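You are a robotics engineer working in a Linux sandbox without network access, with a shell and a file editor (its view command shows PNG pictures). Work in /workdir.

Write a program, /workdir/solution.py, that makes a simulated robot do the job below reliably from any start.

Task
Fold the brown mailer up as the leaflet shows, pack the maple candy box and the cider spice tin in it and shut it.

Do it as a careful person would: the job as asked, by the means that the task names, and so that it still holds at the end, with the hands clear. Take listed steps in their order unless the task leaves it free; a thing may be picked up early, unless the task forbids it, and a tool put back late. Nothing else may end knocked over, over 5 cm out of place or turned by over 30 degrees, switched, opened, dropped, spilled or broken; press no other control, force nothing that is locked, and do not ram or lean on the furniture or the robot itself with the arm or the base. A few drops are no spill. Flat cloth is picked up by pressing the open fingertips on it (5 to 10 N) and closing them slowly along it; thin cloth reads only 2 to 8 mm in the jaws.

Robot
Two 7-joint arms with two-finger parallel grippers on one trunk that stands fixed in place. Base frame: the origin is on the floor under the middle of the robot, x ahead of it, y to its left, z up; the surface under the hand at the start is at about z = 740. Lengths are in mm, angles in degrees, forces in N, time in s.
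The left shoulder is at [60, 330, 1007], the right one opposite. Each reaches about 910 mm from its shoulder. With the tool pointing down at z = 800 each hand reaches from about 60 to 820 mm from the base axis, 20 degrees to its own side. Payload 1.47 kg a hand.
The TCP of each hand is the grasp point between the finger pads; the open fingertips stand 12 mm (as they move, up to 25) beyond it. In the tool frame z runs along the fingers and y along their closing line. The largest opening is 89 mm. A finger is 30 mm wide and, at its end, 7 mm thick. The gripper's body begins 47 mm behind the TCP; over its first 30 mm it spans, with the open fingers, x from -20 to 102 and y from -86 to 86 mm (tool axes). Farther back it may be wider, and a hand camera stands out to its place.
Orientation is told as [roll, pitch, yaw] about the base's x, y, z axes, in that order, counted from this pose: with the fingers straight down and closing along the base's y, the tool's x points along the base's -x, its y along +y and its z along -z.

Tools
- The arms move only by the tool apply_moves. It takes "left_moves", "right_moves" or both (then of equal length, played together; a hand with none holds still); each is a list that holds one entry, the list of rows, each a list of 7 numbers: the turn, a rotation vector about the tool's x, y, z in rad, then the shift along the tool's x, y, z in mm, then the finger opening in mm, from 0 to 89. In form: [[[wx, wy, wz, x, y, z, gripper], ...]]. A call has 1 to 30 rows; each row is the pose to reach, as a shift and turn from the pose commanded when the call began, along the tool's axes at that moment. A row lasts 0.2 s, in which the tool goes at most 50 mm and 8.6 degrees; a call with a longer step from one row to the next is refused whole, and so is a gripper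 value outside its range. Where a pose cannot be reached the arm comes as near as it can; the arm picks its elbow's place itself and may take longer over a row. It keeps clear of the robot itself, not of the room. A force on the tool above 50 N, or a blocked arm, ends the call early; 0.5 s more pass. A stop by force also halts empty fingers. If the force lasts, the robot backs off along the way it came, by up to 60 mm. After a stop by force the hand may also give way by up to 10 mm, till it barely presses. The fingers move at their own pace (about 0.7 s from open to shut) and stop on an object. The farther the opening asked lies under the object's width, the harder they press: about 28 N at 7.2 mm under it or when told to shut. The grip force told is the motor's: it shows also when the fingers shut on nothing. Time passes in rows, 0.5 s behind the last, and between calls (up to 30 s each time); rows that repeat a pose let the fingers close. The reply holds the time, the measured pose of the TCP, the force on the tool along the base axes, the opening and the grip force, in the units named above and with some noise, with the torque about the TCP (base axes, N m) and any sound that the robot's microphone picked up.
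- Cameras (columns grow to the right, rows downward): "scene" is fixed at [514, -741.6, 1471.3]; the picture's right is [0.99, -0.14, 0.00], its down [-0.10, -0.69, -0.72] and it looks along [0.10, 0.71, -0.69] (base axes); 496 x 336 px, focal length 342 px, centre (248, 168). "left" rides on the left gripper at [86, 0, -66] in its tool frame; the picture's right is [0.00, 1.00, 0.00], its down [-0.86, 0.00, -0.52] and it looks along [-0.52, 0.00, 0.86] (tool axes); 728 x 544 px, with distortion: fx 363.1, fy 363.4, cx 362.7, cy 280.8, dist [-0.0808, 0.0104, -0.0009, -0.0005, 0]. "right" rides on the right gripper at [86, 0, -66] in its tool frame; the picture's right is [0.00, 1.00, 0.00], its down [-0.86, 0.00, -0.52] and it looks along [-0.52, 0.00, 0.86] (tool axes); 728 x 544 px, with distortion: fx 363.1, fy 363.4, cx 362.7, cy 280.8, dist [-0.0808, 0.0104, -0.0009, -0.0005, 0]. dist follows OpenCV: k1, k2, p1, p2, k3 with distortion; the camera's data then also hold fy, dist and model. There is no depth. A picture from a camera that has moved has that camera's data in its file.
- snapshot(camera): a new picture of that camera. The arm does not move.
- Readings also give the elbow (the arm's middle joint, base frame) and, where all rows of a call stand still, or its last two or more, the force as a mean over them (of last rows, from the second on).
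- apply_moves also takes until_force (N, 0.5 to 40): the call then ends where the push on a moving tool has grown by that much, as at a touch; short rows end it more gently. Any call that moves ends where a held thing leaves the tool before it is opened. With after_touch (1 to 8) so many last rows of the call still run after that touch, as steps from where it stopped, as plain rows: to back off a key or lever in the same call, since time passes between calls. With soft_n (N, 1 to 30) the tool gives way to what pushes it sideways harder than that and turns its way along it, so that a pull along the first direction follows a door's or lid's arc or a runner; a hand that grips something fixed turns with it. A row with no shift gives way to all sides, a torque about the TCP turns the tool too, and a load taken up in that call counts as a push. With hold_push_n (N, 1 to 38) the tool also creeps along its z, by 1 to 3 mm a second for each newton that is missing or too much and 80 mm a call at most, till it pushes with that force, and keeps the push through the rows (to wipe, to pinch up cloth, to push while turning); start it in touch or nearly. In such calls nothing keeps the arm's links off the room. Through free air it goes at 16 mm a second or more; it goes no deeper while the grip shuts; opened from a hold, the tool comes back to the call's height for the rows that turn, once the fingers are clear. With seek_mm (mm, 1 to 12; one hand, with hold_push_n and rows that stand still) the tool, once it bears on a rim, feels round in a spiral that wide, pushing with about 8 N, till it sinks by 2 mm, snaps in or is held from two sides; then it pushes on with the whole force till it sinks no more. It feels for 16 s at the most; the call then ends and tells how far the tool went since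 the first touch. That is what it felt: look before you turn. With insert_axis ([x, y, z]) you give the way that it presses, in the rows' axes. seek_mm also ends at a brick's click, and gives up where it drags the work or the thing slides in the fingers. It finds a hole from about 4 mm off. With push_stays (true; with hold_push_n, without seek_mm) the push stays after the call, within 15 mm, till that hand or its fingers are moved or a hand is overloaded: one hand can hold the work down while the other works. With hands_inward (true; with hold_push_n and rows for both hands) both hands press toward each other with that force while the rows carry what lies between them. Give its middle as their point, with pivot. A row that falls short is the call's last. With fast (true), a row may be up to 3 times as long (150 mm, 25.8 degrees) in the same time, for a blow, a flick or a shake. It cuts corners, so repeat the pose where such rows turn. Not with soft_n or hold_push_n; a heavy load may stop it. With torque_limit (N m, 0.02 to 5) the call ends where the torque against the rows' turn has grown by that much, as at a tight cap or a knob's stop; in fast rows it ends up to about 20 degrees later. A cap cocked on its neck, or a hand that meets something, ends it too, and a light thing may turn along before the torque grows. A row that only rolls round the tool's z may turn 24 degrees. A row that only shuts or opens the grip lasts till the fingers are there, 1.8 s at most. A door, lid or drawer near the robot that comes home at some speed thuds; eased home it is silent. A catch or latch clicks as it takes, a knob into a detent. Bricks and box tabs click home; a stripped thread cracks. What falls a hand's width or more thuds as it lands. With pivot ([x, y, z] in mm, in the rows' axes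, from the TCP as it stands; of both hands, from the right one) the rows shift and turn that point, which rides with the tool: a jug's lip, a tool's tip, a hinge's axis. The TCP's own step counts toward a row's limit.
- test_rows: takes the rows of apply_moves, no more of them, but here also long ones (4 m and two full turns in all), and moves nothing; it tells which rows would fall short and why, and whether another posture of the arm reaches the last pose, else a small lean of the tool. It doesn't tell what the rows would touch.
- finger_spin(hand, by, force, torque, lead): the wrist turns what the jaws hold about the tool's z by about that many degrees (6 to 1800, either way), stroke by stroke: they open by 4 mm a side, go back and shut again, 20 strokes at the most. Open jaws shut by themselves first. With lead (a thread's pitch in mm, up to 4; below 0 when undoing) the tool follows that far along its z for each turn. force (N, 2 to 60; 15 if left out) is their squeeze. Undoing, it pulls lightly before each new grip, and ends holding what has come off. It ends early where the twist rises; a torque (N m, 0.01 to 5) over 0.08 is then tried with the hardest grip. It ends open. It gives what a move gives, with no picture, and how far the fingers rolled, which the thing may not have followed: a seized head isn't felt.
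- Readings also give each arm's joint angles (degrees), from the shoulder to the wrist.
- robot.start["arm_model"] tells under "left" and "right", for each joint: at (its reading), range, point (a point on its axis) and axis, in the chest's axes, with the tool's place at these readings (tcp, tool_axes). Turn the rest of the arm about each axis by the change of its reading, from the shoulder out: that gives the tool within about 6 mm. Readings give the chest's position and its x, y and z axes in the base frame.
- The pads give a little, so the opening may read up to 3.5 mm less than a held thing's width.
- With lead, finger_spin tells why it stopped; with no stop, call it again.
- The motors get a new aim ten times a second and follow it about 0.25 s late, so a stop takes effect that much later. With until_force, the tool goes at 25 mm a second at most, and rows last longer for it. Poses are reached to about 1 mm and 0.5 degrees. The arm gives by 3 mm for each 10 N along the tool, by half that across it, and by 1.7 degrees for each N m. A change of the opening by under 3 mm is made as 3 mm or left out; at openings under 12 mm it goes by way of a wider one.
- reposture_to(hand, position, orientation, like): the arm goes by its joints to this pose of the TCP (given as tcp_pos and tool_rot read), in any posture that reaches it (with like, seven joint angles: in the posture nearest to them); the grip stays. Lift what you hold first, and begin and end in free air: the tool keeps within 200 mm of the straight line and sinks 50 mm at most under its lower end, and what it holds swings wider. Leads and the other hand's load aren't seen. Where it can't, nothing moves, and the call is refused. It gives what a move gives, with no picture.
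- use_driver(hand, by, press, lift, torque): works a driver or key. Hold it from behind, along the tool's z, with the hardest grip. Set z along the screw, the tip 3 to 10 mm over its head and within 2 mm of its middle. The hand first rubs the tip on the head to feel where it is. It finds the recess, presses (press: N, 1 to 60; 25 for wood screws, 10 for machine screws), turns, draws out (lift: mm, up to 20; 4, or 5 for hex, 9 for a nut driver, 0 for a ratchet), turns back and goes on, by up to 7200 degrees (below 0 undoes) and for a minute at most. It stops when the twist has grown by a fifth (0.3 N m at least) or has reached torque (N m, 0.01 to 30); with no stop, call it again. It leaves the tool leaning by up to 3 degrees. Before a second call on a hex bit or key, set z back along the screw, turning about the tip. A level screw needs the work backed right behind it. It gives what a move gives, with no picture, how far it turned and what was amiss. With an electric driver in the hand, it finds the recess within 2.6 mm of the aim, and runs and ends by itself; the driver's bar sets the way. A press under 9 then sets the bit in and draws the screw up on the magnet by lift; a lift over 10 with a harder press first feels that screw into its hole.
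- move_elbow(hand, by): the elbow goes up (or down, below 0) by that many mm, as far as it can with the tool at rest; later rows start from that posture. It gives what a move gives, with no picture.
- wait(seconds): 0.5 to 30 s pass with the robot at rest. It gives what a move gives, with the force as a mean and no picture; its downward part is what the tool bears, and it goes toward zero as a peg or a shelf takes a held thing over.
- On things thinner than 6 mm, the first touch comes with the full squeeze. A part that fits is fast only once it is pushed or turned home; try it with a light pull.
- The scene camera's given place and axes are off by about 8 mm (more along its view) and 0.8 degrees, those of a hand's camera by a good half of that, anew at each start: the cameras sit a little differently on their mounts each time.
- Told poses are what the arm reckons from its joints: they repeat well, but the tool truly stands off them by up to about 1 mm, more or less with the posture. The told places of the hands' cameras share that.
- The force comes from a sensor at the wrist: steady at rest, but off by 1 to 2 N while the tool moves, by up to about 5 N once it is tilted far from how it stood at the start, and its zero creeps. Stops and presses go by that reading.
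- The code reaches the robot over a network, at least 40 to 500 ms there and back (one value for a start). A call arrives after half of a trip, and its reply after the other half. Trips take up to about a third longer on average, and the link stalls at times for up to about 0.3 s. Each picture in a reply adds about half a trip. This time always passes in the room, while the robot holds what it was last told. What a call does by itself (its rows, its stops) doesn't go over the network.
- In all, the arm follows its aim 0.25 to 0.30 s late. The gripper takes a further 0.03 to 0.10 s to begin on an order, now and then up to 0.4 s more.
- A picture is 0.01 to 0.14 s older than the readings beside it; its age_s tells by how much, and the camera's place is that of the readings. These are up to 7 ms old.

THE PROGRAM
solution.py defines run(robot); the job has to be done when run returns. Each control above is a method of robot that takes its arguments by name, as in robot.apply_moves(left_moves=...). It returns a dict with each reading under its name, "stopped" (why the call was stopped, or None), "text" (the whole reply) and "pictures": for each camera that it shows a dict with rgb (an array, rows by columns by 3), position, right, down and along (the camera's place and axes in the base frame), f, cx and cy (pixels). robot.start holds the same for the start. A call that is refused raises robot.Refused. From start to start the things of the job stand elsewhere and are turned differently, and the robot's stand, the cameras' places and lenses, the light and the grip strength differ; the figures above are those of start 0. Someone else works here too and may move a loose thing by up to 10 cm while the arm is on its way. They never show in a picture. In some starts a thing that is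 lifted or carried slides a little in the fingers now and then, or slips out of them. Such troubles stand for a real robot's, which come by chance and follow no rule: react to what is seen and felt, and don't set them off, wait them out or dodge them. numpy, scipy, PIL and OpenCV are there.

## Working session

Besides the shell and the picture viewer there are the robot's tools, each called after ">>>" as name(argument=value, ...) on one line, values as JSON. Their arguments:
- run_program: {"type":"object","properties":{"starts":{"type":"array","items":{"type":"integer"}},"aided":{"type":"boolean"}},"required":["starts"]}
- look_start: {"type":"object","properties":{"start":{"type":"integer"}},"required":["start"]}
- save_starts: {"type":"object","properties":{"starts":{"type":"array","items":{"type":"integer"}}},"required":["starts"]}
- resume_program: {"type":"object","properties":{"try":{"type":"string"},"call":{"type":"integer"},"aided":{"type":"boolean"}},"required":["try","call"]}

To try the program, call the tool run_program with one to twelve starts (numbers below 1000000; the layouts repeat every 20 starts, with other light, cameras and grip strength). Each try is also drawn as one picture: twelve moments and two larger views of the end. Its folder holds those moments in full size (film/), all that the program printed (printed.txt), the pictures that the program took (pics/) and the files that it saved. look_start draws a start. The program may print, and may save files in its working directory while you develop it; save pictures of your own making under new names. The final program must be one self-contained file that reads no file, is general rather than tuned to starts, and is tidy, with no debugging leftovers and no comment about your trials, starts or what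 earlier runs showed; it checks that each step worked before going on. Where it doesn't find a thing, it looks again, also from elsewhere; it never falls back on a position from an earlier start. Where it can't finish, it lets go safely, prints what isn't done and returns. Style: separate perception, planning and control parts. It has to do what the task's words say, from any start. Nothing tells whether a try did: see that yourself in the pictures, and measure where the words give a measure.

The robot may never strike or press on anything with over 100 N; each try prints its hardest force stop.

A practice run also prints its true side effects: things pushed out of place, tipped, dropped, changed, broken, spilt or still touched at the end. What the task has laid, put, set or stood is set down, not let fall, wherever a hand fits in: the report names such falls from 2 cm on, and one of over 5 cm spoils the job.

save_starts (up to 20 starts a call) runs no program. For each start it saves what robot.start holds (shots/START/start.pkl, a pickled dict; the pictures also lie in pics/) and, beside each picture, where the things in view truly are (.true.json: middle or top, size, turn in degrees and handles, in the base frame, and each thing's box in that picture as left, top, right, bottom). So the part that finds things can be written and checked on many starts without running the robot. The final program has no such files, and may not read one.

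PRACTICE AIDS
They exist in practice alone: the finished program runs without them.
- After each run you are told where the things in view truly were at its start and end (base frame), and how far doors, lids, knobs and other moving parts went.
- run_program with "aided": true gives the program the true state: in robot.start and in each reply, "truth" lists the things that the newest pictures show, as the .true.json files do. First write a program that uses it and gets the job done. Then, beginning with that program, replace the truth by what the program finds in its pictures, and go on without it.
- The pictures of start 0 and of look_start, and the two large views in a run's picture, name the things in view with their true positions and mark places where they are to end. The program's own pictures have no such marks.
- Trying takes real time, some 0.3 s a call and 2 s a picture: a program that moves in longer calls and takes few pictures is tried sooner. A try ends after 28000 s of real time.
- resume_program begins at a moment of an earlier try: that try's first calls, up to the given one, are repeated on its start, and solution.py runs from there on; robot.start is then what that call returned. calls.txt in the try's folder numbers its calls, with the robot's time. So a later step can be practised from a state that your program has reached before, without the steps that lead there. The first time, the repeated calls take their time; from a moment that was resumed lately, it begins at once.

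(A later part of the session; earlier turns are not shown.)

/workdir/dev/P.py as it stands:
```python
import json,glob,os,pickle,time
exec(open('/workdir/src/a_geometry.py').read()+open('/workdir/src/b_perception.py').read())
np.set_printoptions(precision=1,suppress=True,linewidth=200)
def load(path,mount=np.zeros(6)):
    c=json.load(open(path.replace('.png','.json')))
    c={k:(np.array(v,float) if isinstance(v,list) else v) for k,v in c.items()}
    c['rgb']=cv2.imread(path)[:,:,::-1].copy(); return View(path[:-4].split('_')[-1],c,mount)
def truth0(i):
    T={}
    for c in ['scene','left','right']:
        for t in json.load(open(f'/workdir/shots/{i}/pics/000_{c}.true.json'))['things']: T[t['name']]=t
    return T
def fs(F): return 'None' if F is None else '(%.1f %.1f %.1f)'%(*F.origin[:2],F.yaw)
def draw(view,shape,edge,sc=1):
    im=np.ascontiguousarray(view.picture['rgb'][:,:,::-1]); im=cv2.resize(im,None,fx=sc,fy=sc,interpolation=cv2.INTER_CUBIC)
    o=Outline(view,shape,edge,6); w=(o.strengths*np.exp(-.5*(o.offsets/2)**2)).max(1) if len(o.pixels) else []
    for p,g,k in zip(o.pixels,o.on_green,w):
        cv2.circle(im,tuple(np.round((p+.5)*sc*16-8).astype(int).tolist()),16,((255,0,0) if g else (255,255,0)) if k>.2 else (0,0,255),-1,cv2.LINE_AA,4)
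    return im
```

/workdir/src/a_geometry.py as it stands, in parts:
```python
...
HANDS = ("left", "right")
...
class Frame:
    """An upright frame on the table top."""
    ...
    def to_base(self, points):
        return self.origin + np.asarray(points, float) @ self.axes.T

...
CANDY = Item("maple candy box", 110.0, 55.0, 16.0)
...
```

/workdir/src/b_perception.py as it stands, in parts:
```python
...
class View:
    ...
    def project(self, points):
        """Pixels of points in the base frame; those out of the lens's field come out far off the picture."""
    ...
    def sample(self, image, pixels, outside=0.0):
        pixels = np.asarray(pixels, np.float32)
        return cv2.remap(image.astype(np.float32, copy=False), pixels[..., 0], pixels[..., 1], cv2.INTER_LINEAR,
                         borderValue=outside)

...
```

```bash
cd /workdir; cat src/e_job.py
```

```text
# ======================================================================================================================
# The job
# ======================================================================================================================

TRIES = 3
HOLD_FORCE = 25.0
SAFE_HEIGHT = 130.0


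class Job:
    """The steps. Each one can begin with the hands clear, checks its own result and raises Trouble if that is amiss."""

    def __init__(self, robot):
        self.arms = Arms(robot)
        self.seen = Tracker(self.arms.picture)
        self.holder = self.goal = None
        self.loose = set()

    @property
    def frame(self):
        return self.seen.frame

    def steps(self):
        return [("find the mailer, the candy box and the tin", self.survey),
                ("slide the blank to the table's edge", self.slide_blank),
                ("fold up the back wall", self.fold_back_wall),
                ("fold up the front wall", self.fold_front_wall),
                ("fold in the left ears", lambda: self.fold_ears("left")),
                ("fold in the right ears", lambda: self.fold_ears("right")),
                ("lock the right wall", self.lock_right_wall),
                ("lock the left wall", self.lock_left_wall),
                ("draw the box onto the table", self.draw_box_in),
                ("bend the lid's left wing", lambda: self.bend_wing("left")),
                ("bend the lid's right wing", lambda: self.bend_wing("right")),
                ("bend the tuck flap", self.bend_flap),
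                (f"pack the {CANDY.name}", lambda: self.pack(CANDY, CARD)),
                (f"pack the {TIN.name}", lambda: self.pack(TIN, CARD + CANDY.height)),
                ("shut the lid", self.shut_lid)]

    def attempt(self, what, step):
        for again in range(TRIES):
            try:
                if again:
                    self.recover()
                step()
                return True
            except Trouble as trouble:
                print(f"Trying to {what}: {trouble}.")
        return False

    def recover(self):
        self.let_go()
        if self.goal:
            for hand in HANDS:
                self.stand_back(hand)
            self.look(play=15.0)

    def let_go(self):
        """Free both hands and lift them, each as far as it can go."""
        for hand in sorted(HANDS, key=lambda hand: hand in self.arms.presses):
            try:
                self.arms.let_up(hand)
                if 1.5 < self.arms.width(hand) < 70 and self.arms.aim[hand].gap < self.arms.width(hand) - 2:
                    self.arms.move(hand, fingers(self.arms.width(hand) + 12), STAY)
                self.arms.rise(hand, self.seen.table_z + SAFE_HEIGHT, 15)
            except Trouble as trouble:
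                print(f"Freeing the {hand} hand: {trouble}.")
        self.arms.carrying = self.holder = None

    # ---- Shared moves and checks -----------------------------------------------------------------------------------

    def stand_back(self, hand, outward=False):
        """Take a hand up and aside, to where its camera sees the mailer."""
        if hand == self.holder:
            self.holder = None
        self.arms.let_up(hand)
        self.arms.rise(hand, self.seen.table_z + SAFE_HEIGHT)
        self.arms.swing(hand, look_pose(self.frame, hand, outward))

    def look(self, play=3.0, fresh=()):
        """Measure the mailer and its loose panels, if need be from elsewhere. Fresh ones were just folded."""
        if self.seen.follow(self.seen.views(), {name: 12.0 if name in fresh else play for name in self.loose}):
            return
        for outward in (False, True):
            for hand in HANDS:
                if hand != self.holder:
                    self.stand_back(hand, outward)
            if self.seen.follow(self.seen.views(), dict.fromkeys(self.loose, 12.0), (20.0, 20.0, 8.0)):
                return
        raise Trouble("the mailer is not where it was")

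    def expect(self, angles, least):
        """Check that panels which were just folded stand at their least angle or more."""
        self.seen.angles.update(angles)
        self.loose.update(angles)
        self.look(5.0, angles)
        for name in angles:
            if self.seen.angles[name] < least:
                raise Trouble(f"the {name} stands at only {self.seen.angles[name]:.0f} degrees")

    def hold_floor(self, hand, u, v):
        """Pin the mailer by its floor, and measure it once it is pinned."""
        if hand == self.holder:
            return
        for each in (OTHER[hand], hand):
            self.stand_back(each)
        self.arms.move(hand, *[tips_at(self.frame, (u, v, w), HOLDING, 0.0, speed)
                               for w, speed in ((SAFE_HEIGHT, 40), (8, 40), (2, 3))])
        self.arms.press(hand, HOLD_FORCE)
        self.holder = hand
        self.look()

    def crease(self, hand, fold, seconds, back):
        self.arms.move(hand, *fold)
        self.arms.wait(seconds)
        self.arms.move(hand, *back)

    # ---- Finding and placing the blank -----------------------------------------------------------------------------

    def survey(self):
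        table = Frame(0, 0, self.seen.table_z, 0)
        for x, y, height in ((500, 170, 240), (450, 200, 330), (580, 260, 260)):
            for hand, s in SIDE.items():
                self.arms.swing(hand, tips_at(table, (x, s * y, height), upright(s * 10)))
            views = self.seen.views()
            if self.seen.find_blank(views):
                break
        else:
            raise Trouble("the blank or the table's edge is not to be seen")
        corners = cage_corners(self.frame, self.seen.edge.moved(OVERHANG, 0))
        for hand in HANDS:
            self.arms.swing(hand, cage_pose(self.frame, hand, corners[hand], 12, 190))
        views += self.seen.views()
        if not self.seen.calibrate(views):
            raise Trouble("the views of the blank do not agree")
        for item in (CANDY, TIN):
            if not self.seen.find_item(item, views):
                self.search_item(item)
        self.goal, in_the_way = work_place(self.frame, self.seen.edge, self.seen.places)
        for item in in_the_way:
            self.set_aside(item)

    def slide_blank(self):
        for _ in range(6):
            miss = self.goal.to_local(self.frame.origin)
            if abs(miss[0]) < 4 and abs(miss[1]) < 15 and abs(self.frame.yaw - self.goal.yaw) < 1.5:
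                return
            corners = cage_corners(self.frame, self.goal)
            heights = self.land_beside(corners)
            if heights:
                frames = slide_frames(self.frame, self.goal)
                self.arms.move_hands({
                    hand: [cage_pose(frames[0], hand, corner, 12, heights[hand])]
                    + [cage_pose(frame, hand, corner, 0, heights[hand], 20) for frame in frames]
                    + [cage_pose(self.goal, hand, corner, 6, w) for w in (heights[hand], 150)]
                    for hand, corner in corners.items()})
                self.seen.frame = self.goal.moved(0, 0)
            self.follow_blank()
        raise Trouble("the blank does not come to lie at the edge")

    def follow_blank(self):
        """Measure the flat blank from above; look for it afresh if it has been moved."""
        self.arms.move_hands({hand: [shifted(self.arms.aim[hand],
                                             max(0, self.seen.table_z + 150 - self.arms.tips(hand)[2]) * Z)]
                              for hand in HANDS})
        views = self.seen.views()
        if not self.seen.follow(views, {}):
            last = self.frame
            if not (self.seen.find_blank(views) and self.seen.follow(views, {})):
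                self.seen.frame = last
                self.survey()

    def land_beside(self, corners):
        """Set the fingertips on the table in the blank's corners. Their heights, or None if the blank has moved."""
        start = self.frame
        for hand in HANDS:
            self.arms.swing(hand, cage_pose(start, hand, corners[hand], 12, 150))
        self.arms.move_hands({hand: [cage_pose(start, hand, corners[hand], 12, 12)] for hand in HANDS})
        if not (self.seen.follow(self.seen.views(), {}) and self.frame.near(start, 5, 2)):
            return None
        heights = {}
        for hand in HANDS:
            if self.arms.move(hand, cage_pose(start, hand, corners[hand], 12, -6, 5), until_force=4):
                heights[hand] = self.arms.tips(hand)[2] - 1.5 - self.seen.table_z
        if not heights or max(heights.values()) - min(heights.values()) > 2.2:
            return None
        return {hand: heights.get(hand, min(heights.values()) + 0.7) for hand in HANDS}

    # ---- Walls -----------------------------------------------------------------------------------------------------

    def fold_back_wall(self):
        """Pressing the overhanging front wall tips the blank's far end up, so that a finger gets under it."""
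        if self.seen.angles.get("back", 0) < 10:
            self.slide_blank()
        frame, arms = self.frame, self.arms
        beside = back_pusher(frame, 15, 190, 90, 25, -170, 40)
        arms.swing("right", shifted(beside, vec(-60, -30, 150)))
        arms.swing("left", leaning_press(frame, -100, 130))
        arms.move_hands({"left": [leaning_press(frame, -100, 8)], "right": [shifted(beside, 60 * Z), beside]})
        dip = (100 - self.seen.overhang()) * sind(14) / cosd(14)
        arms.move("left", leaning_press(frame, -100, 3, 5), leaning_press(frame, -98, 3 - dip, 3))
        arms.move("right", back_pusher(frame, 15, 190, 90, 25, -66, 30))
        arms.move("left", *[leaning_press(frame, *pose) for pose in
                            ((-100, 5, 5), (-100, 30), (-16, 30), (-16, 6, 10), (-16, 2, 3))])
        arms.press("left", HOLD_FORCE)
        self.holder = "left"
        fold, back = back_wall_paths(frame)
        self.crease("right", fold, 10, back)
        self.stand_back("right")
        self.expect({"back": 74.0}, 62)

    def fold_front_wall(self):
        self.hold_floor("right", 20, -45)
        fold, back = front_wall_paths(self.frame)
        self.arms.swing("left", shifted(fold[0], vec(0, 60, 40)))
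        self.crease("left", fold, 10, back)
        self.stand_back("left")
        self.expect({"front": 78.0}, 66)

    def fold_ears(self, hand):
        self.hold_floor(OTHER[hand], *((20, -45) if hand == "left" else (2, 48)))
        if hand == "right" and self.seen.angles["back"] < 68:
            self.straighten_walls(front=False)
        walls = [wall for wall in ("back", "front") if self.seen.angles.get(f"{hand} {wall} ear", 0) < 82]
        for wall in walls:
            fold, back = ear_paths(self.frame, hand, wall, self.seen.angles[wall])
            if wall == walls[0]:
                self.arms.swing(hand, shifted(fold[0], vec(0, SIDE[hand] * 20, 120)))
            self.crease(hand, fold, 7, back)
        self.stand_back(hand)
        self.expect({f"{hand} {wall} ear": 90.0 for wall in walls}, 82)

    def straighten_walls(self, front):
        path = straightening_path(self.frame, self.seen.angles, front)
        self.arms.swing("right", path[0])
        self.arms.move("right", *path)
        self.stand_back("right")
        self.expect({"back": 74.0, "front": 78.0} if front else {"back": 74.0}, 62)

    def lift_strip(self, hand):
        path = strip_lift_path(self.frame, hand, self.seen.edge)
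        self.arms.swing(hand, path[0])
        self.arms.move(hand, *path)

    def clamp_ears(self):
        """Hold the front and back wall upright: pull the left ears down onto the floor, then ease them a little."""
        self.arms.let_up("left")
        self.arms.move("left", *ear_grip_path(self.frame, min(self.seen.angles["front"], self.seen.angles["back"])))
        if not 1.5 < self.arms.width("left") < 12:
            raise Trouble("the left ears are not between the fingers")
        self.arms.move("left", ear_pull_pose(self.frame, -6), STAY)
        self.arms.move("left", ear_pull_pose(self.frame, self.arms.tips("left")[2] - self.seen.table_z + 2.5), STAY)
        self.expect({"front": 88.0, "back": 88.0}, 82)

    def lock_right_wall(self):
        self.hold_floor("left", 2, 48)
        self.straighten_walls(front=True)
        self.lift_strip("right")
        self.arms.move("right", *strip_crease_path(self.frame, "right"))
        self.stand_back("right")
        self.expect({"right outer": 44.0}, 30)
        self.clamp_ears()
        path = strip_return_path(self.frame, "right")
        self.arms.swing("right", path[0])
        self.arms.move("right", *path)
        self.roll_strip("right")

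    def lock_left_wall(self):
        if self.seen.edge.to_local(self.frame.to_base((0, 215, 0)))[0] > OVERHANG + 3:
            self.move_box("right", self.seen.edge.moved(OVERHANG, self.seen.edge.to_local(self.frame.origin)[1], 1.5))
        self.hold_floor("right", 0, -48)
        self.lift_strip("left")
        self.roll_strip("left")

    def roll_strip(self, hand):
        """Roll a side strip over the ears and press its top till the tabs click into the floor's slots."""
        clicks = self.arms.clicks
        over, straddle, pinch = strip_roll_paths(self.frame, hand)
        self.arms.move(hand, *over)
        self.arms.move(hand, *straddle[:2])
        self.arms.wait(5)
        self.arms.move(hand, *straddle[2:])
        self.arms.move(hand, *pinch)
        self.arms.move(hand, fingers(26), STAY)
        self.arms.resync(hand)
        self.arms.move(hand, wall_top_pose(self.frame, hand, 75, 26), fingers(0), STAY,
                       wall_top_pose(self.frame, hand, 62, speed=3))
        self.arms.press(hand, 22)
        self.arms.let_up(hand)
        if self.arms.clicks < clicks + 2:
            raise Trouble("the tabs did not click home")
        self.seen.angles.update({name: 90.0 for name in (
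            "front", "back", f"{hand} front ear", f"{hand} back ear", f"{hand} outer", f"{hand} top", f"{hand} inner")})
        self.loose -= {"front", "back", f"{hand} front ear", f"{hand} back ear", f"{hand} outer"}
        self.let_go()
        for each in HANDS:
            self.stand_back(each)
        self.look(play=5.0)

    # ---- Lid -------------------------------------------------------------------------------------------------------

    def move_box(self, hand, goal):
        """Slide the box by one of its locked side walls."""
        for each in HANDS:
            self.stand_back(each)
        self.arms.move(hand, wall_top_pose(self.frame, hand, 100, 30), wall_top_pose(self.frame, hand, 30, 30, 20),
                       fingers(0), STAY, STAY, STAY)
        if not 5 < self.arms.width(hand) < 15:
            raise Trouble(f"the {hand} wall is not between the fingers")
        self.arms.move(hand, wall_top_pose(goal, hand, 30.5, speed=12), STAY, fingers(30), STAY,
                       wall_top_pose(goal, hand, 110, 30))
        self.seen.frame = goal
        for each in HANDS:
            self.stand_back(each)
        self.look()
        if not self.frame.near(goal, 12, 5):
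            raise Trouble("the box did not follow the hand")

    def draw_box_in(self):
        self.move_box("left", self.seen.edge.moved(INSET, self.seen.edge.to_local(self.frame.origin)[1]))

    def bend_wing(self, hand):
        self.hold_floor(OTHER[hand], -4, -20 if hand == "left" else 35)
        fold, back = wing_paths(self.frame, hand)
        self.arms.swing(hand, fold[0])
        self.crease(hand, fold + [STAY] * 2, 8, back)
        self.stand_back(hand)
        self.expect({f"{hand} wing": 92.0}, 84)

    def bend_flap(self):
        self.hold_floor("left", -4, 35)
        take, fold, back = flap_paths(self.frame, self.seen.angles.get("lid", 0.0))
        self.arms.swing("right", take[0])
        self.arms.move("right", *take)
        if not 1.2 < self.arms.width("right") < 8:
            raise Trouble("the tuck flap is not between the fingers")
        self.crease("right", fold, 6, back)
        self.arms.move("right", tips_at(self.frame, (60, -190, 230), upright(90)))
        self.stand_back("right")
        self.seen.angles["lid"] = -55.0
        self.loose.add("lid")
        self.expect({"flap": 64.0}, 45)

    def shut_lid(self):
        for hand in HANDS:
            self.stand_back(hand)
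        self.look()
        self.arms.swing("left", shifted(rim_press(self.frame, 170), vec(15, 45, 0)))
        self.arms.move("left", rim_press(self.frame, 100), rim_press(self.frame, 67, 15), rim_press(self.frame, 61, 3))
        self.arms.press("left", 22)
        self.holder = "left"
        self.look()
        forward, tuck, home = closing_paths(self.frame, self.seen.angles["lid"])
        self.arms.swing("right", forward[0])
        for path in (forward, tuck, home):
            self.arms.move("right", *path)
        self.arms.wait(5)
        self.arms.move("right", shifted(self.arms.aim["right"], 40 * Z, 4))
        for hand in ("right", "left"):
            self.stand_back(hand)
        self.seen.angles.update({"flap": 90.0, "left wing": 90.0, "right wing": 90.0})
        self.loose = set()
        self.expect({"lid": 90.0}, 85)

    # ---- Items -----------------------------------------------------------------------------------------------------

    def search_item(self, item):
        """Look for an item from several places over the table."""
        for du, dv in ((110, 300), (200, 420), (40, 420), (230, 150)):
            for hand, s in SIDE.items():
                self.arms.swing(hand, tips_at(self.seen.edge, (du, s * dv, 280), upright(s * 90)))
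                if self.seen.find_item(item, self.seen.views([hand])):
                    return
        raise Trouble(f"the {item.name} is not to be seen")

    def pick(self, item):
        """Grip an item across its width. It is looked at on the way down, since it may be moved meanwhile."""
        for _ in range(4):
            place = self.seen.places[item]
            hand = "left" if self.frame.to_local(place.origin)[1] > 0 else "right"
            self.arms.rise(hand, self.seen.table_z + SAFE_HEIGHT)
            self.arms.swing(hand, item_pose(place, item, hand, 150, WIDE_OPEN))
            for height in (150, 70, 28):
                self.arms.move(hand, item_pose(place, item, hand, height, WIDE_OPEN))
                if not self.seen.find_item(item, self.seen.views([hand])):
                    if height == 150:
                        self.search_item(item)
                    break
                place = self.seen.places[item]
            else:
                self.arms.move(hand, item_pose(place, item, hand, 28, WIDE_OPEN))
                if not self.arms.move(hand, item_pose(place, item, hand, GRIP_HEIGHT, WIDE_OPEN, 8), until_force=8):
                    self.arms.move(hand, fingers(item.width - 8), STAY, STAY, STAY)
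                    if -4.5 < self.arms.width(hand) - item.width < 3:
                        self.arms.carrying = hand
                        return hand
                    self.arms.move(hand, fingers(WIDE_OPEN), STAY)
        raise Trouble(f"the {item.name} did not come between the fingers")

    def release(self, hand, item):
        self.arms.carrying = None
        self.arms.move(hand, fingers(item.width + 6), STAY, STAY)
        self.arms.rise(hand, self.seen.table_z + 140, 20)

    def set_aside(self, item):
        hand = self.pick(item)
        place, grip = self.seen.places[item], item.width - 8
        spot = parking_place(self.frame, self.goal, item, place)
        self.arms.move(hand, item_pose(place, item, hand, 18, grip, 8), item_pose(spot, item, hand, 18, grip, 20),
                       item_pose(spot, item, hand, GRIP_HEIGHT + 1, grip, 4))
        self.release(hand, item)
        self.seen.places[item] = spot

    def pack(self, item, level):
        """Lay an item in the box, on what lies that high in it."""
        for hand in HANDS:
            self.stand_back(hand)
        self.look()
        hand = self.pick(item)
        s, grip = SIDE[hand], item.width - 8

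        def at(point, speed):
            return box_pose(self.frame, item, hand, point, grip, speed)

        self.arms.move(hand, item_pose(self.seen.places[item], item, hand, 90, grip, 15),
                       at((-10, s * 190, 90), 25), at((-10, 0, 90), 25), at((2, 0, 80), 15), at((2, 0, 40), 15))
        self.arms.move(hand, at((2, 0, max(18.0, level + GRIP_HEIGHT + 0.5)), 4), until_force=6)
        self.release(hand, item)
        self.stand_back(hand)


def run(robot):
    job = Job(robot)
    steps = job.steps()
    for number, (what, step) in enumerate(steps):
        if not job.attempt(what, step):
            job.let_go()
            print("Not done: " + "; ".join(what for what, _ in steps[number:]) + ".")
            return
    print("The mailer is folded, packed and shut.")
```

```bash
cd /workdir; cat dev/hooks.py dev/build.py dev/ed.py; cat /tmp/m.py; cat /tmp/t1.py; cat /tmp/pre2.py
```

```text
import pickle as _pk, time as _time, copy as _copy
np.set_printoptions(precision=1,suppress=True,linewidth=200)
_D=dict(n=0,truth={},fresh={},log=[],t=0)
def _ab(n): return {'front':'FW','back':'BW','lid':'LID','flap':'TF'}.get(n) or ''.join(w[0] for w in n.split()).upper()
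_TN={'front wall':'front','back wall':'back','lid':'lid','tuck flap':'flap'}
for _h in HANDS: _TN.update({f'{_h} front ear':f'{_h} front ear',f'{_h} back ear':f'{_h} back ear',f'{_h} outer wall':f'{_h} outer',f'{_h} wall top':f'{_h} top',f'{_h} inner wall':f'{_h} inner',f'{_h} lid wing':f'{_h} wing'})
def _true_angles(T): return {k:T['brown mailer '+n]['now'] for n,k in _TN.items() if 'brown mailer '+n in T}
def _true_frame(T):
    if 'brown mailer' not in T: return None
    m=T['brown mailer']; yaw=wrap(m['yaw']+90); A=[(0,0)]; B=[m['centre'][:2]]
    for n,uv in {'front wall':(-54,0),'back wall':(54,0),'left outer wall':(0,98),'right outer wall':(0,-98)}.items():
        if 'brown mailer '+n in T: A.append(uv); B.append(T['brown mailer '+n]['pivot'][:2])
    A=np.array(A,float);B=np.array(B,float)
    if len(A)>=4:
        a=A-A.mean(0); c=B-B.mean(0); yaw=float(np.clip(math.degrees(math.atan2((a[:,0]*c[:,1]-a[:,1]*c[:,0]).sum(),(a*c).sum())),yaw-.5,yaw+.5))
    return Frame(*(B.mean(0)-turn(Z,yaw)[:2,:2]@A.mean(0)),740,yaw)
def _fv(F): return vec(*F.origin[:2],F.yaw)
def _take(r):
    if r.get('truth'): _D['fresh']={t['name']:t for t in r['truth']}; _D['truth'].update(_D['fresh'])
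class _Rob:
    def __init__(s,r): s._r=r; s.start=r.start; s.Refused=r.Refused; _take(r.start)
    def __getattr__(s,k):
        f=getattr(s._r,k)
        def g(**a):
            _D['n']+=1; r=f(**a); _take(r); _D['t']=r.get('t',_D['t'])
            if k=='snapshot': _D.setdefault('acc',{}).update(_D['fresh']); return r
            J=_D['job']; o=''
            for h in HANDS:
                if J.frame is not None and (h+'_moves' in a or a.get('hand')==h or k=='wait'):
                    R=Rotation.from_euler('xyz',r[h+'_tool_rot'],degrees=True).as_matrix()@TOOL_DOWN
                    o+=f" {h[0]}{J.frame.to_local(vec(*r[h+'_tcp_pos'])+finger_reach(r[h+'_gripper_width'])*R[:,2])} F{vec(*r[h+'_force'])} w{r[h+'_gripper_width']}"
            ex=[l.split('; the commanded')[0] for l in r['text'].split('\n') if l.startswith(('stopped','heard','row ')) or 'short' in l]
            ta=_true_angles(_D['fresh'])
            _D['log'].append(f"{_D['n']} {k[:5]}{o} {ex or ''} "+' '.join(f'{_ab(n)}{v:.0f}' for n,v in ta.items() if abs(v)>1))
            ex=[e for e in ex if 'as was asked' not in e and 'click' not in e]
            if ex: print('  NOTE',_D['n'],ex)
            return r
        return g
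_follow=Tracker.follow
def _follow2(s,views,play,slack=(8.,8.,3.)):
    g=(_fv(s.frame),dict(s.angles)); fit=fit_mailer(views,Shape(s.frame,s.angles),s.edge,play,slack); _fm=globals()['fit_mailer']
    globals()['fit_mailer']=lambda *a:fit
    try: ok=_follow(s,views,play,slack)
    finally: globals()['fit_mailer']=_fm
    T=_D.pop('acc',{}); TF=_true_frame(T); ta=_true_angles(T); F=fit.shape.frame
    _D.setdefault('fits',[]).append(dict(n=_D['n'],pos=[(v.camera,list(v.picture['position'])) for v in views],mounts=s.mounts,guess=g,play=play,slack=slack,edge=_fv(s.edge),true=None if TF is None else _fv(TF),ta=ta,fit=(_fv(F),fit.shape.angles)))
    o=f"  {_D['n']} fit q{fit.quality:.2f} {_fv(F)}"; bad=not ok
    if TF: e=_fv(F)-_fv(TF); o+=f' e{e}'; bad|=np.abs(e[:2]).max()>4 or abs(e[2])>2
    for n in play:
        a=fit.shape.angles[n]
        if n in ta:
            if abs(a-ta[n])>3 or play[n]>6: o+=f" {_ab(n)}{a:.0f}/{ta[n]:.0f}"
            bad|=abs(a-ta[n])>5
        elif play[n]>6: o+=f" {_ab(n)}{a:.0f}"
    if DEV.get('crutch') and TF and bad:
        s.frame=TF; s.angles={**s.angles,**ta}; o+=' CRUTCH'; ok=True
    _D['log'].append(o)
    if not DEV.get('quiet') or bad or fit.quality<.6: print(o)
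    return ok
Tracker.follow=_follow2
_cal=Tracker.calibrate
def _cal2(s,views):
    ok=_cal(s,views); TF=_true_frame(_D['truth'])
    print('  cal',ok,_fv(s.frame),'' if TF is None else _fv(s.frame)-_fv(TF),'edge',_fv(s.edge)); return ok
Tracker.calibrate=_cal2
_fi=Tracker.find_item
def _fi2(s,item,views):
    ok=_fi(s,item,views); t=_D['fresh'].get(item.name) or _D['truth'].get(item.name)
    e=_fv(s.places[item]) if ok else None
    if ok and t: e=e-vec(*t['centre'][:2],t['yaw']); e[2]=wrap(e[2],180)
    o=f"  {_D['n']} {item.name[:5]} {e}"; _D['log'].append(o)
    if not ok or not DEV.get('quiet'): print(o)
    return ok
Tracker.find_item=_fi2
def _dump(job):
    c=lambda v:('F',*v.origin,v.yaw) if isinstance(v,Frame) else v
    S={k:c(v) for k,v in vars(job.seen).items() if k not in('camera','places')}; S['places']={i.name:c(p) for i,p in job.seen.places.items()}
    return dict(seen=S,job={k:c(v) for k,v in vars(job).items() if k not in('arms','seen')},aim={h:tuple(w) for h,w in job.arms.aim.items()},presses=job.arms.presses,n=_D['n'])
def _load(job,d):
    c=lambda v:Frame(*v[1:]) if isinstance(v,tuple) and len(v)==5 and isinstance(v[0],str) else v
    for k,v in d['seen'].items(): setattr(job.seen,k,c(v))
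    job.seen.places={i:c(d['seen']['places'][i.name]) for i in (CANDY,TIN) if i.name in d['seen']['places']}
    for k,v in d['job'].items(): setattr(job,k,c(v))
    job.arms.aim={h:Waypoint(*w) for h,w in d['aim'].items()}; job.arms.presses=d['presses']; _D['n']=d['n']
def run(robot):
    job=Job(_Rob(robot)); _D['job']=job; steps=job.steps(); first=0; states={}
    if 'state' in DEV:
        first=int(DEV['step']); _load(job,_pk.load(open(DEV['state'],'rb'))[first])
    if 'tries' in DEV: globals()['TRIES']=int(DEV['tries'])
    try:
        if 'pre' in DEV: exec(open(DEV['pre']).read(),globals(),dict(job=job))
        for k in range(first,int(DEV.get('last',len(steps)-1))+1):
            what,step=steps[k]; states[k]=_copy.deepcopy(_dump(job)); _D['log'].append(f'== {k} {what}')
            if not DEV.get('quiet'): print(f"{k} {what[:28]} @{_D['n']} t{_D['t']:.0f}")
            if not job.attempt(what,step):
                print('FAILED at',k,what,_D['n']); job.let_go(); break
        else: states[k+1]=_copy.deepcopy(_dump(job)); print('END',_D['n'],_D['t'])
    finally:
        _pk.dump(states,open('states.pkl','wb')); _pk.dump(_D.get('fits'),open('fits.pkl','wb')); open('log.txt','w').write('\n'.join(_D['log']))
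"""build.py final | dev [statefile] [stop_after_step] [crutch]"""
import sys,glob
src=''.join(open(f).read() for f in sorted(glob.glob('/workdir/src/[a-e]_*.py')))
open('/workdir/dev/sol.py','w').write(src)
if sys.argv[1]=='dev':
    kw=dict(a.split('=') for a in sys.argv[2:])
    src+='\n\nDEV=%r\n'%kw+open('/workdir/dev/hooks.py').read()
if sys.argv[1]!='sol': open('/workdir/solution.py','w').write(src)
G,B,P,C,J=['/workdir/src/'+f for f in ('a_geometry.py','b_perception.py','c_planning.py','d_control.py','e_job.py')]
def sub(f,a,b):
    s=open(f).read(); assert s.count(a)==1,(f,s.count(a),a); open(f,'w').write(s.replace(a,b))
def between(f,a,b,new):
    s=open(f).read(); i=s.index(a); j=s.index(b,i) if b else len(s); open(f,'w').write(s[:i]+new+s[j:])
import sys; sys.path.insert(0,'/workdir/dev')
from P import *
ims=[]
for n in ('281','283','285'):
    v=load(f'/workdir/runs/035_start0/pics/{n}_left.png'); print(fs(locate_item(v,CANDY,740)))
    ims.append(np.dstack([v.white,v.pale,v.red]).astype(np.uint8)[::2,::2]*255)
cv2.imwrite('/workdir/pics/a.png',np.hstack(ims))
import sys; sys.path.insert(0,'/workdir/dev')
from P import *
for i in range(20):
    T=truth0(i); vs=[load(f'shots/{i}/pics/000_{c}.png') for c in HANDS]; t0=time.time()
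    F=locate_blank(vs,740); E=locate_table_edge(vs,740); m=T['brown mailer']
    s=f"{i} E{fs(E)}"
    if F:
        G,mt,q=calibrate(vs,F,E or Frame(400,0,740,0)); s+=f" d{vec(*F.origin[:2],F.yaw)-vec(*m['centre'][:2],m['yaw']+90)} cal{vec(*G.origin[:2],G.yaw)-vec(*m['centre'][:2],m['yaw']+90)} q{q:.2f}"
    for it in (CANDY,TIN):
        t=T[it.name]
        for v in vs:
            I=locate_item(v,it,740); s+=' '+(it.name[0]+('-' if I is None else str(vec(*(I.origin[:2]-t['centre'][:2]),wrap(I.yaw-t['yaw'],180)).round().astype(int))))
    print(s,'%.1fs'%(time.time()-t0))cat: /tmp/pre2.py: No such file or directory
```

```bash
cd /workdir; cat dev/P.py; cat > /tmp/r.py <<'E'
import sys; sys.path.insert(0,'/workdir/dev')
from P import *
for n in ('281','283','285'):
    v=load(f'/workdir/runs/035_start0/pics/{n}_left.png')
    r,g,b=np.moveaxis(v.rgb+4,2,0); w=np.log(r/g); y=np.log(g/b)
    m=(w>0.45)&(r>50)&~v.gripper
    print(n,m.sum(),np.percentile(w[m],[10,50,90]),np.percentile(y[m],[10,50,90]).round(2),np.percentile(r[m],[10,50,90]), v.red.sum())
E
python3 /tmp/r.py; tail -12 runs/035_start0/calls.txt; grep -n "== 1[12]" -A14 runs/035_start0/log.txt | cut -c1-170
```

```text
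import json,glob,os,pickle,time
exec(open('/workdir/src/a_geometry.py').read()+open('/workdir/src/b_perception.py').read())
np.set_printoptions(precision=1,suppress=True,linewidth=200)
def load(path,mount=np.zeros(6)):
    c=json.load(open(path.replace('.png','.json')))
    c={k:(np.array(v,float) if isinstance(v,list) else v) for k,v in c.items()}
    c['rgb']=cv2.imread(path)[:,:,::-1].copy(); return View(path[:-4].split('_')[-1],c,mount)
def truth0(i):
    T={}
    for c in ['scene','left','right']:
        for t in json.load(open(f'/workdir/shots/{i}/pics/000_{c}.true.json'))['things']: T[t['name']]=t
    return T
def fs(F): return 'None' if F is None else '(%.1f %.1f %.1f)'%(*F.origin[:2],F.yaw)
def draw(view,shape,edge,sc=1):
    im=np.ascontiguousarray(view.picture['rgb'][:,:,::-1]); im=cv2.resize(im,None,fx=sc,fy=sc,interpolation=cv2.INTER_CUBIC)
    o=Outline(view,shape,edge,6); w=(o.strengths*np.exp(-.5*(o.offsets/2)**2)).max(1) if len(o.pixels) else []
    for p,g,k in zip(o.pixels,o.on_green,w):
        cv2.circle(im,tuple(np.round((p+.5)*sc*16-8).astype(int).tolist()),16,((255,0,0) if g else (255,255,0)) if k>.2 else (0,0,255),-1,cv2.LINE_AA,4)
    return im
281 24960 [0.5 0.7 0.9] [0.3 0.6 0.9] [ 71.1 132.  220.8] 1842
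283 19222 [0.5 0.8 1. ] [0.2 0.6 0.9] [ 61.7 129.6 242.1] 2672
285 12523 [0.5 0.8 1.2] [0.3 0.5 0.8] [ 69.8 154.  230.4] 386
236 491.5 s snapshot
237 492.6 s apply_moves
238 492.7 s snapshot
239 494.1 s apply_moves
240 494.9 s apply_moves
241 495.7 s apply_moves
242 495.8 s snapshot
243 497.1 s apply_moves
244 497.2 s snapshot
245 498.4 s apply_moves
246 498.5 s snapshot
247 500.6 s apply_moves
131:== 11 bend the tuck flap
132-200 repos r[  52.9 -135.5  274.2] F[0.2 0.  0.1] w0.0  FW90 BW90 LFE90 LBE90 LO90 LT86 LI93 LW89 RFE90 RO90 RI91
133-201 apply r[ 52.7 -45.2 178.6] F[0.4 1.5 0.2] w2.8  FW90 BW90 LFE90 LBE90 LO90 LT86 LI93 LW89 RI91 RW98
134-202 apply r[155.  -44.6  68.3] F[2.8 2.  3. ] w2.8  FW90 BW89 LID-92 TF110 LFE90 LBE90 LO90 LT86 LI93 RFE90 RI91 RW98
135-203 wait l[-3.6 35.   5. ] F[ 0.8 -0.4 23.1] w0.0 r[154.9 -44.6  67.7] F[2.2 1.8 2.6] w2.8  FW90 BW89 LID-92 TF110 LFE90 LBE90 LO90 LT86 LI93 RFE90 RI91 RW98
136-204 apply r[120.5 -44.9 219.7] F[ 0.2  0.1 -0.5] w40.0  FW90 BW91 LID-56 TF64 LFE90 LBE90 LO90 LT86 LI93 LW89 RFE90 RI91
137-205 apply r[  59.7 -189.9  230.4] F[0.2 0.2 0.4] w0.0  FW90 BW91 LID-56 LFE90 LBE90 LO90 LT86 LI93 LW89 RFE90 RO90 RI91
138-206 repos r[ -10.  -155.5  199.6] F[0.1 0.1 0.1] w0.0  FW90 BW91 LID-56 LFE90 LBE90 LO90 LT86 LI93 LW89 RFE90 RO90 RI91
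139-  208 fit q0.81 [531.7 -11.4  -1.4] e[ 0.7 -1.4 -0.3] LID-50/-56 TF67 CRUTCH
140:== 12 pack the maple candy box
141-209 apply l[-6.  36.4  9.6] F[ 0.1 -0.2 -0.2] w0.0  FW90 BW90 LID-55 LFE90 LBE90 LO90 LT86 LI93 LW89 RFE90 RT89 RI91
142-210 apply l[ -6.3  35.3 130.3] F[ 0.2 -0.1 -0.1] w0.0  FW90 BW90 LID-55 TF64 LFE90 LBE90 LO90 LT86 LI93 LW89 RT89 RW98
143-211 repos l[ -9.  155.3 200.3] F[ 0.6 -0.6  0.5] w0.0  LFE90 LBE90 LO90 LT86 LI93 LW89 RFE90 RBE90 RO90 RT89 RI91 RW98
144-212 apply r[  -9.5 -154.7  200.3] F[0. 0. 0.] w0.0  LFE90 LBE90 LO90 LT86 LI93 LW89 RFE90 RBE90 RO90 RT89 RI91 RW98
145-  214 fit q0.88 [529.1  -9.3  -1.3] e[ 0.1 -0.3 -0.3]
146-215 repos l[ 34.7 292.  147.2] F[ 0.7 -0.5  0.1] w0.0  LID-55 TF64 LBE90 LO90 LT86 LW89 RFE90 RBE90 RO90 RT89 RI91 RW98
147-216 apply l[ 34.7 292.  157.5] F[ 0.6 -0.5  0.3] w83.6  LID-55 TF64 LBE90 LO90 LT86 LW89 RFE90 RBE90 RO90 RT89 RI91 RW98
148-217 apply l[ 34.7 291.  157.3] F[ 0.7 -0.4  0.3] w83.6  LID-55 TF64 LBE90 LO90 LT86 LW89 RFE90 RBE90 RO90 RT89 RI91 RW98
149-  218 maple [ 0.7  0.7 -0.1]
150-219 apply l[ 32.9 294.9  77.5] F[ 0.1 -0.2  0. ] w83.6  LFE90 LBE90 LO90 LT86 LI93 LW89 RFE90 RBE90 RO90 RT89 RI91 RW98
151-  220 maple [ 0.7  0.8 -0.6]
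152-221 apply l[ 32.9 295.4  35.8] F[ 1.  -0.3  0.5] w83.6  LFE90 LBE90 LO90 LT86 LI93 LW89 RFE90 RBE90 RO90 RT89 RI91 RW98
153-  222 maple None
154-223 apply l[ 32.  294.4 129.9] F[ 0.1 -0.2  0.8] w83.6  LID-55 TF64 LBE90 LO90 LT86 LW89 RFE90 RBE90 RO90 RT89 RI91 RW98
```

View /workdir/runs/035_start0/pics/285_left.png

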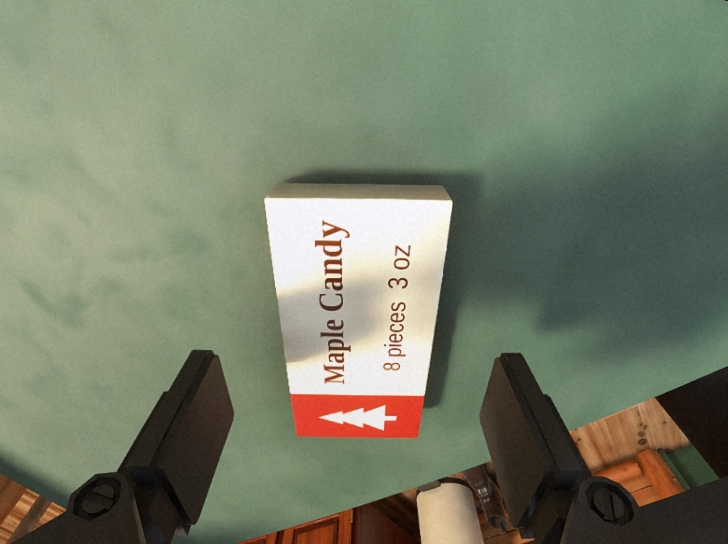

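```bash
cd /workdir; cat > /tmp/r.py <<'E'
import sys; sys.path.insert(0,'/workdir/dev')
from P import *
np.set_printoptions(precision=2)
v=load(f'/workdir/runs/035_start0/pics/285_left.png')
for p in [(305,415),(405,420),(400,300),(320,320),(350,190),(250,300)]:
    c=v.rgb[p[1],p[0]]+4; print(p,c,np.log(c[0]/c[1]).round(2),np.log(c[1]/c[2]).round(2))
# band colour over all starts
for i in range(20):
    T=truth0(i); t=T[CANDY.name]; F=Frame(*t['centre'][:2],740,t['yaw'])
    for c in HANDS:
        v=load(f'shots/{i}/pics/000_{c}.png')
        out=[]
        for u in (-46,46):
            px=v.project(F.to_base([(u,-22,16),(u,22,16)]))
            if (px>0).all() and (px[:,0]<727).all() and (px[:,1]<543).all():
                k=v.sample(v.rgb,px[None])[0].mean(0)+4
                if k[0]/k[1]>1.4: print(i,c,k.round(),np.log(k[0]/k[1]).round(2),np.log(k[1]/k[2]).round(2))
E
python3 /tmp/r.py
```

```text
(305, 415) [231.43  69.25  53.77] 1.21 0.25
(405, 420) [230.63  64.64  45.46] 1.27 0.35
(400, 300) [244.93 231.19 206.58] 0.06 0.11
(320, 320) [184.13 180.29 167.42] 0.02 0.07
(350, 190) [128.94 119.55  96.5 ] 0.08 0.21
(250, 300) [128.04 139.03 110.82] -0.08 0.23
0 left [231. 143. 121.] 0.48 0.17
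1 left [205.  70.  56.] 1.07 0.22
2 left [241. 106.  93.] 0.82 0.13
3 left [233. 104.  87.] 0.81 0.17
4 left [227. 123. 116.] 0.61 0.06
5 left [196.  80.  71.] 0.89 0.13
6 left [228.  92.  86.] 0.9 0.07
7 left [236.  95.  77.] 0.91 0.21
8 left [198. 102.  91.] 0.67 0.11
9 left [207.  92.  73.] 0.8 0.24
10 left [200.  75.  62.] 0.99 0.18
11 left [225.  93.  81.] 0.88 0.14
12 left [244.  89.  73.] 1.01 0.2
13 left [222.  98.  90.] 0.82 0.08
13 right [195.  90.  77.] 0.78 0.15
14 left [186.  69.  56.] 0.99 0.21
16 left [234.  82.  66.] 1.05 0.23
17 left [221. 127. 115.] 0.55 0.1
18 left [247. 109. 102.] 0.82 0.07
19 left [241.  90.  79.] 0.98 0.14
19 right [198. 127. 112.] 0.44 0.13
```

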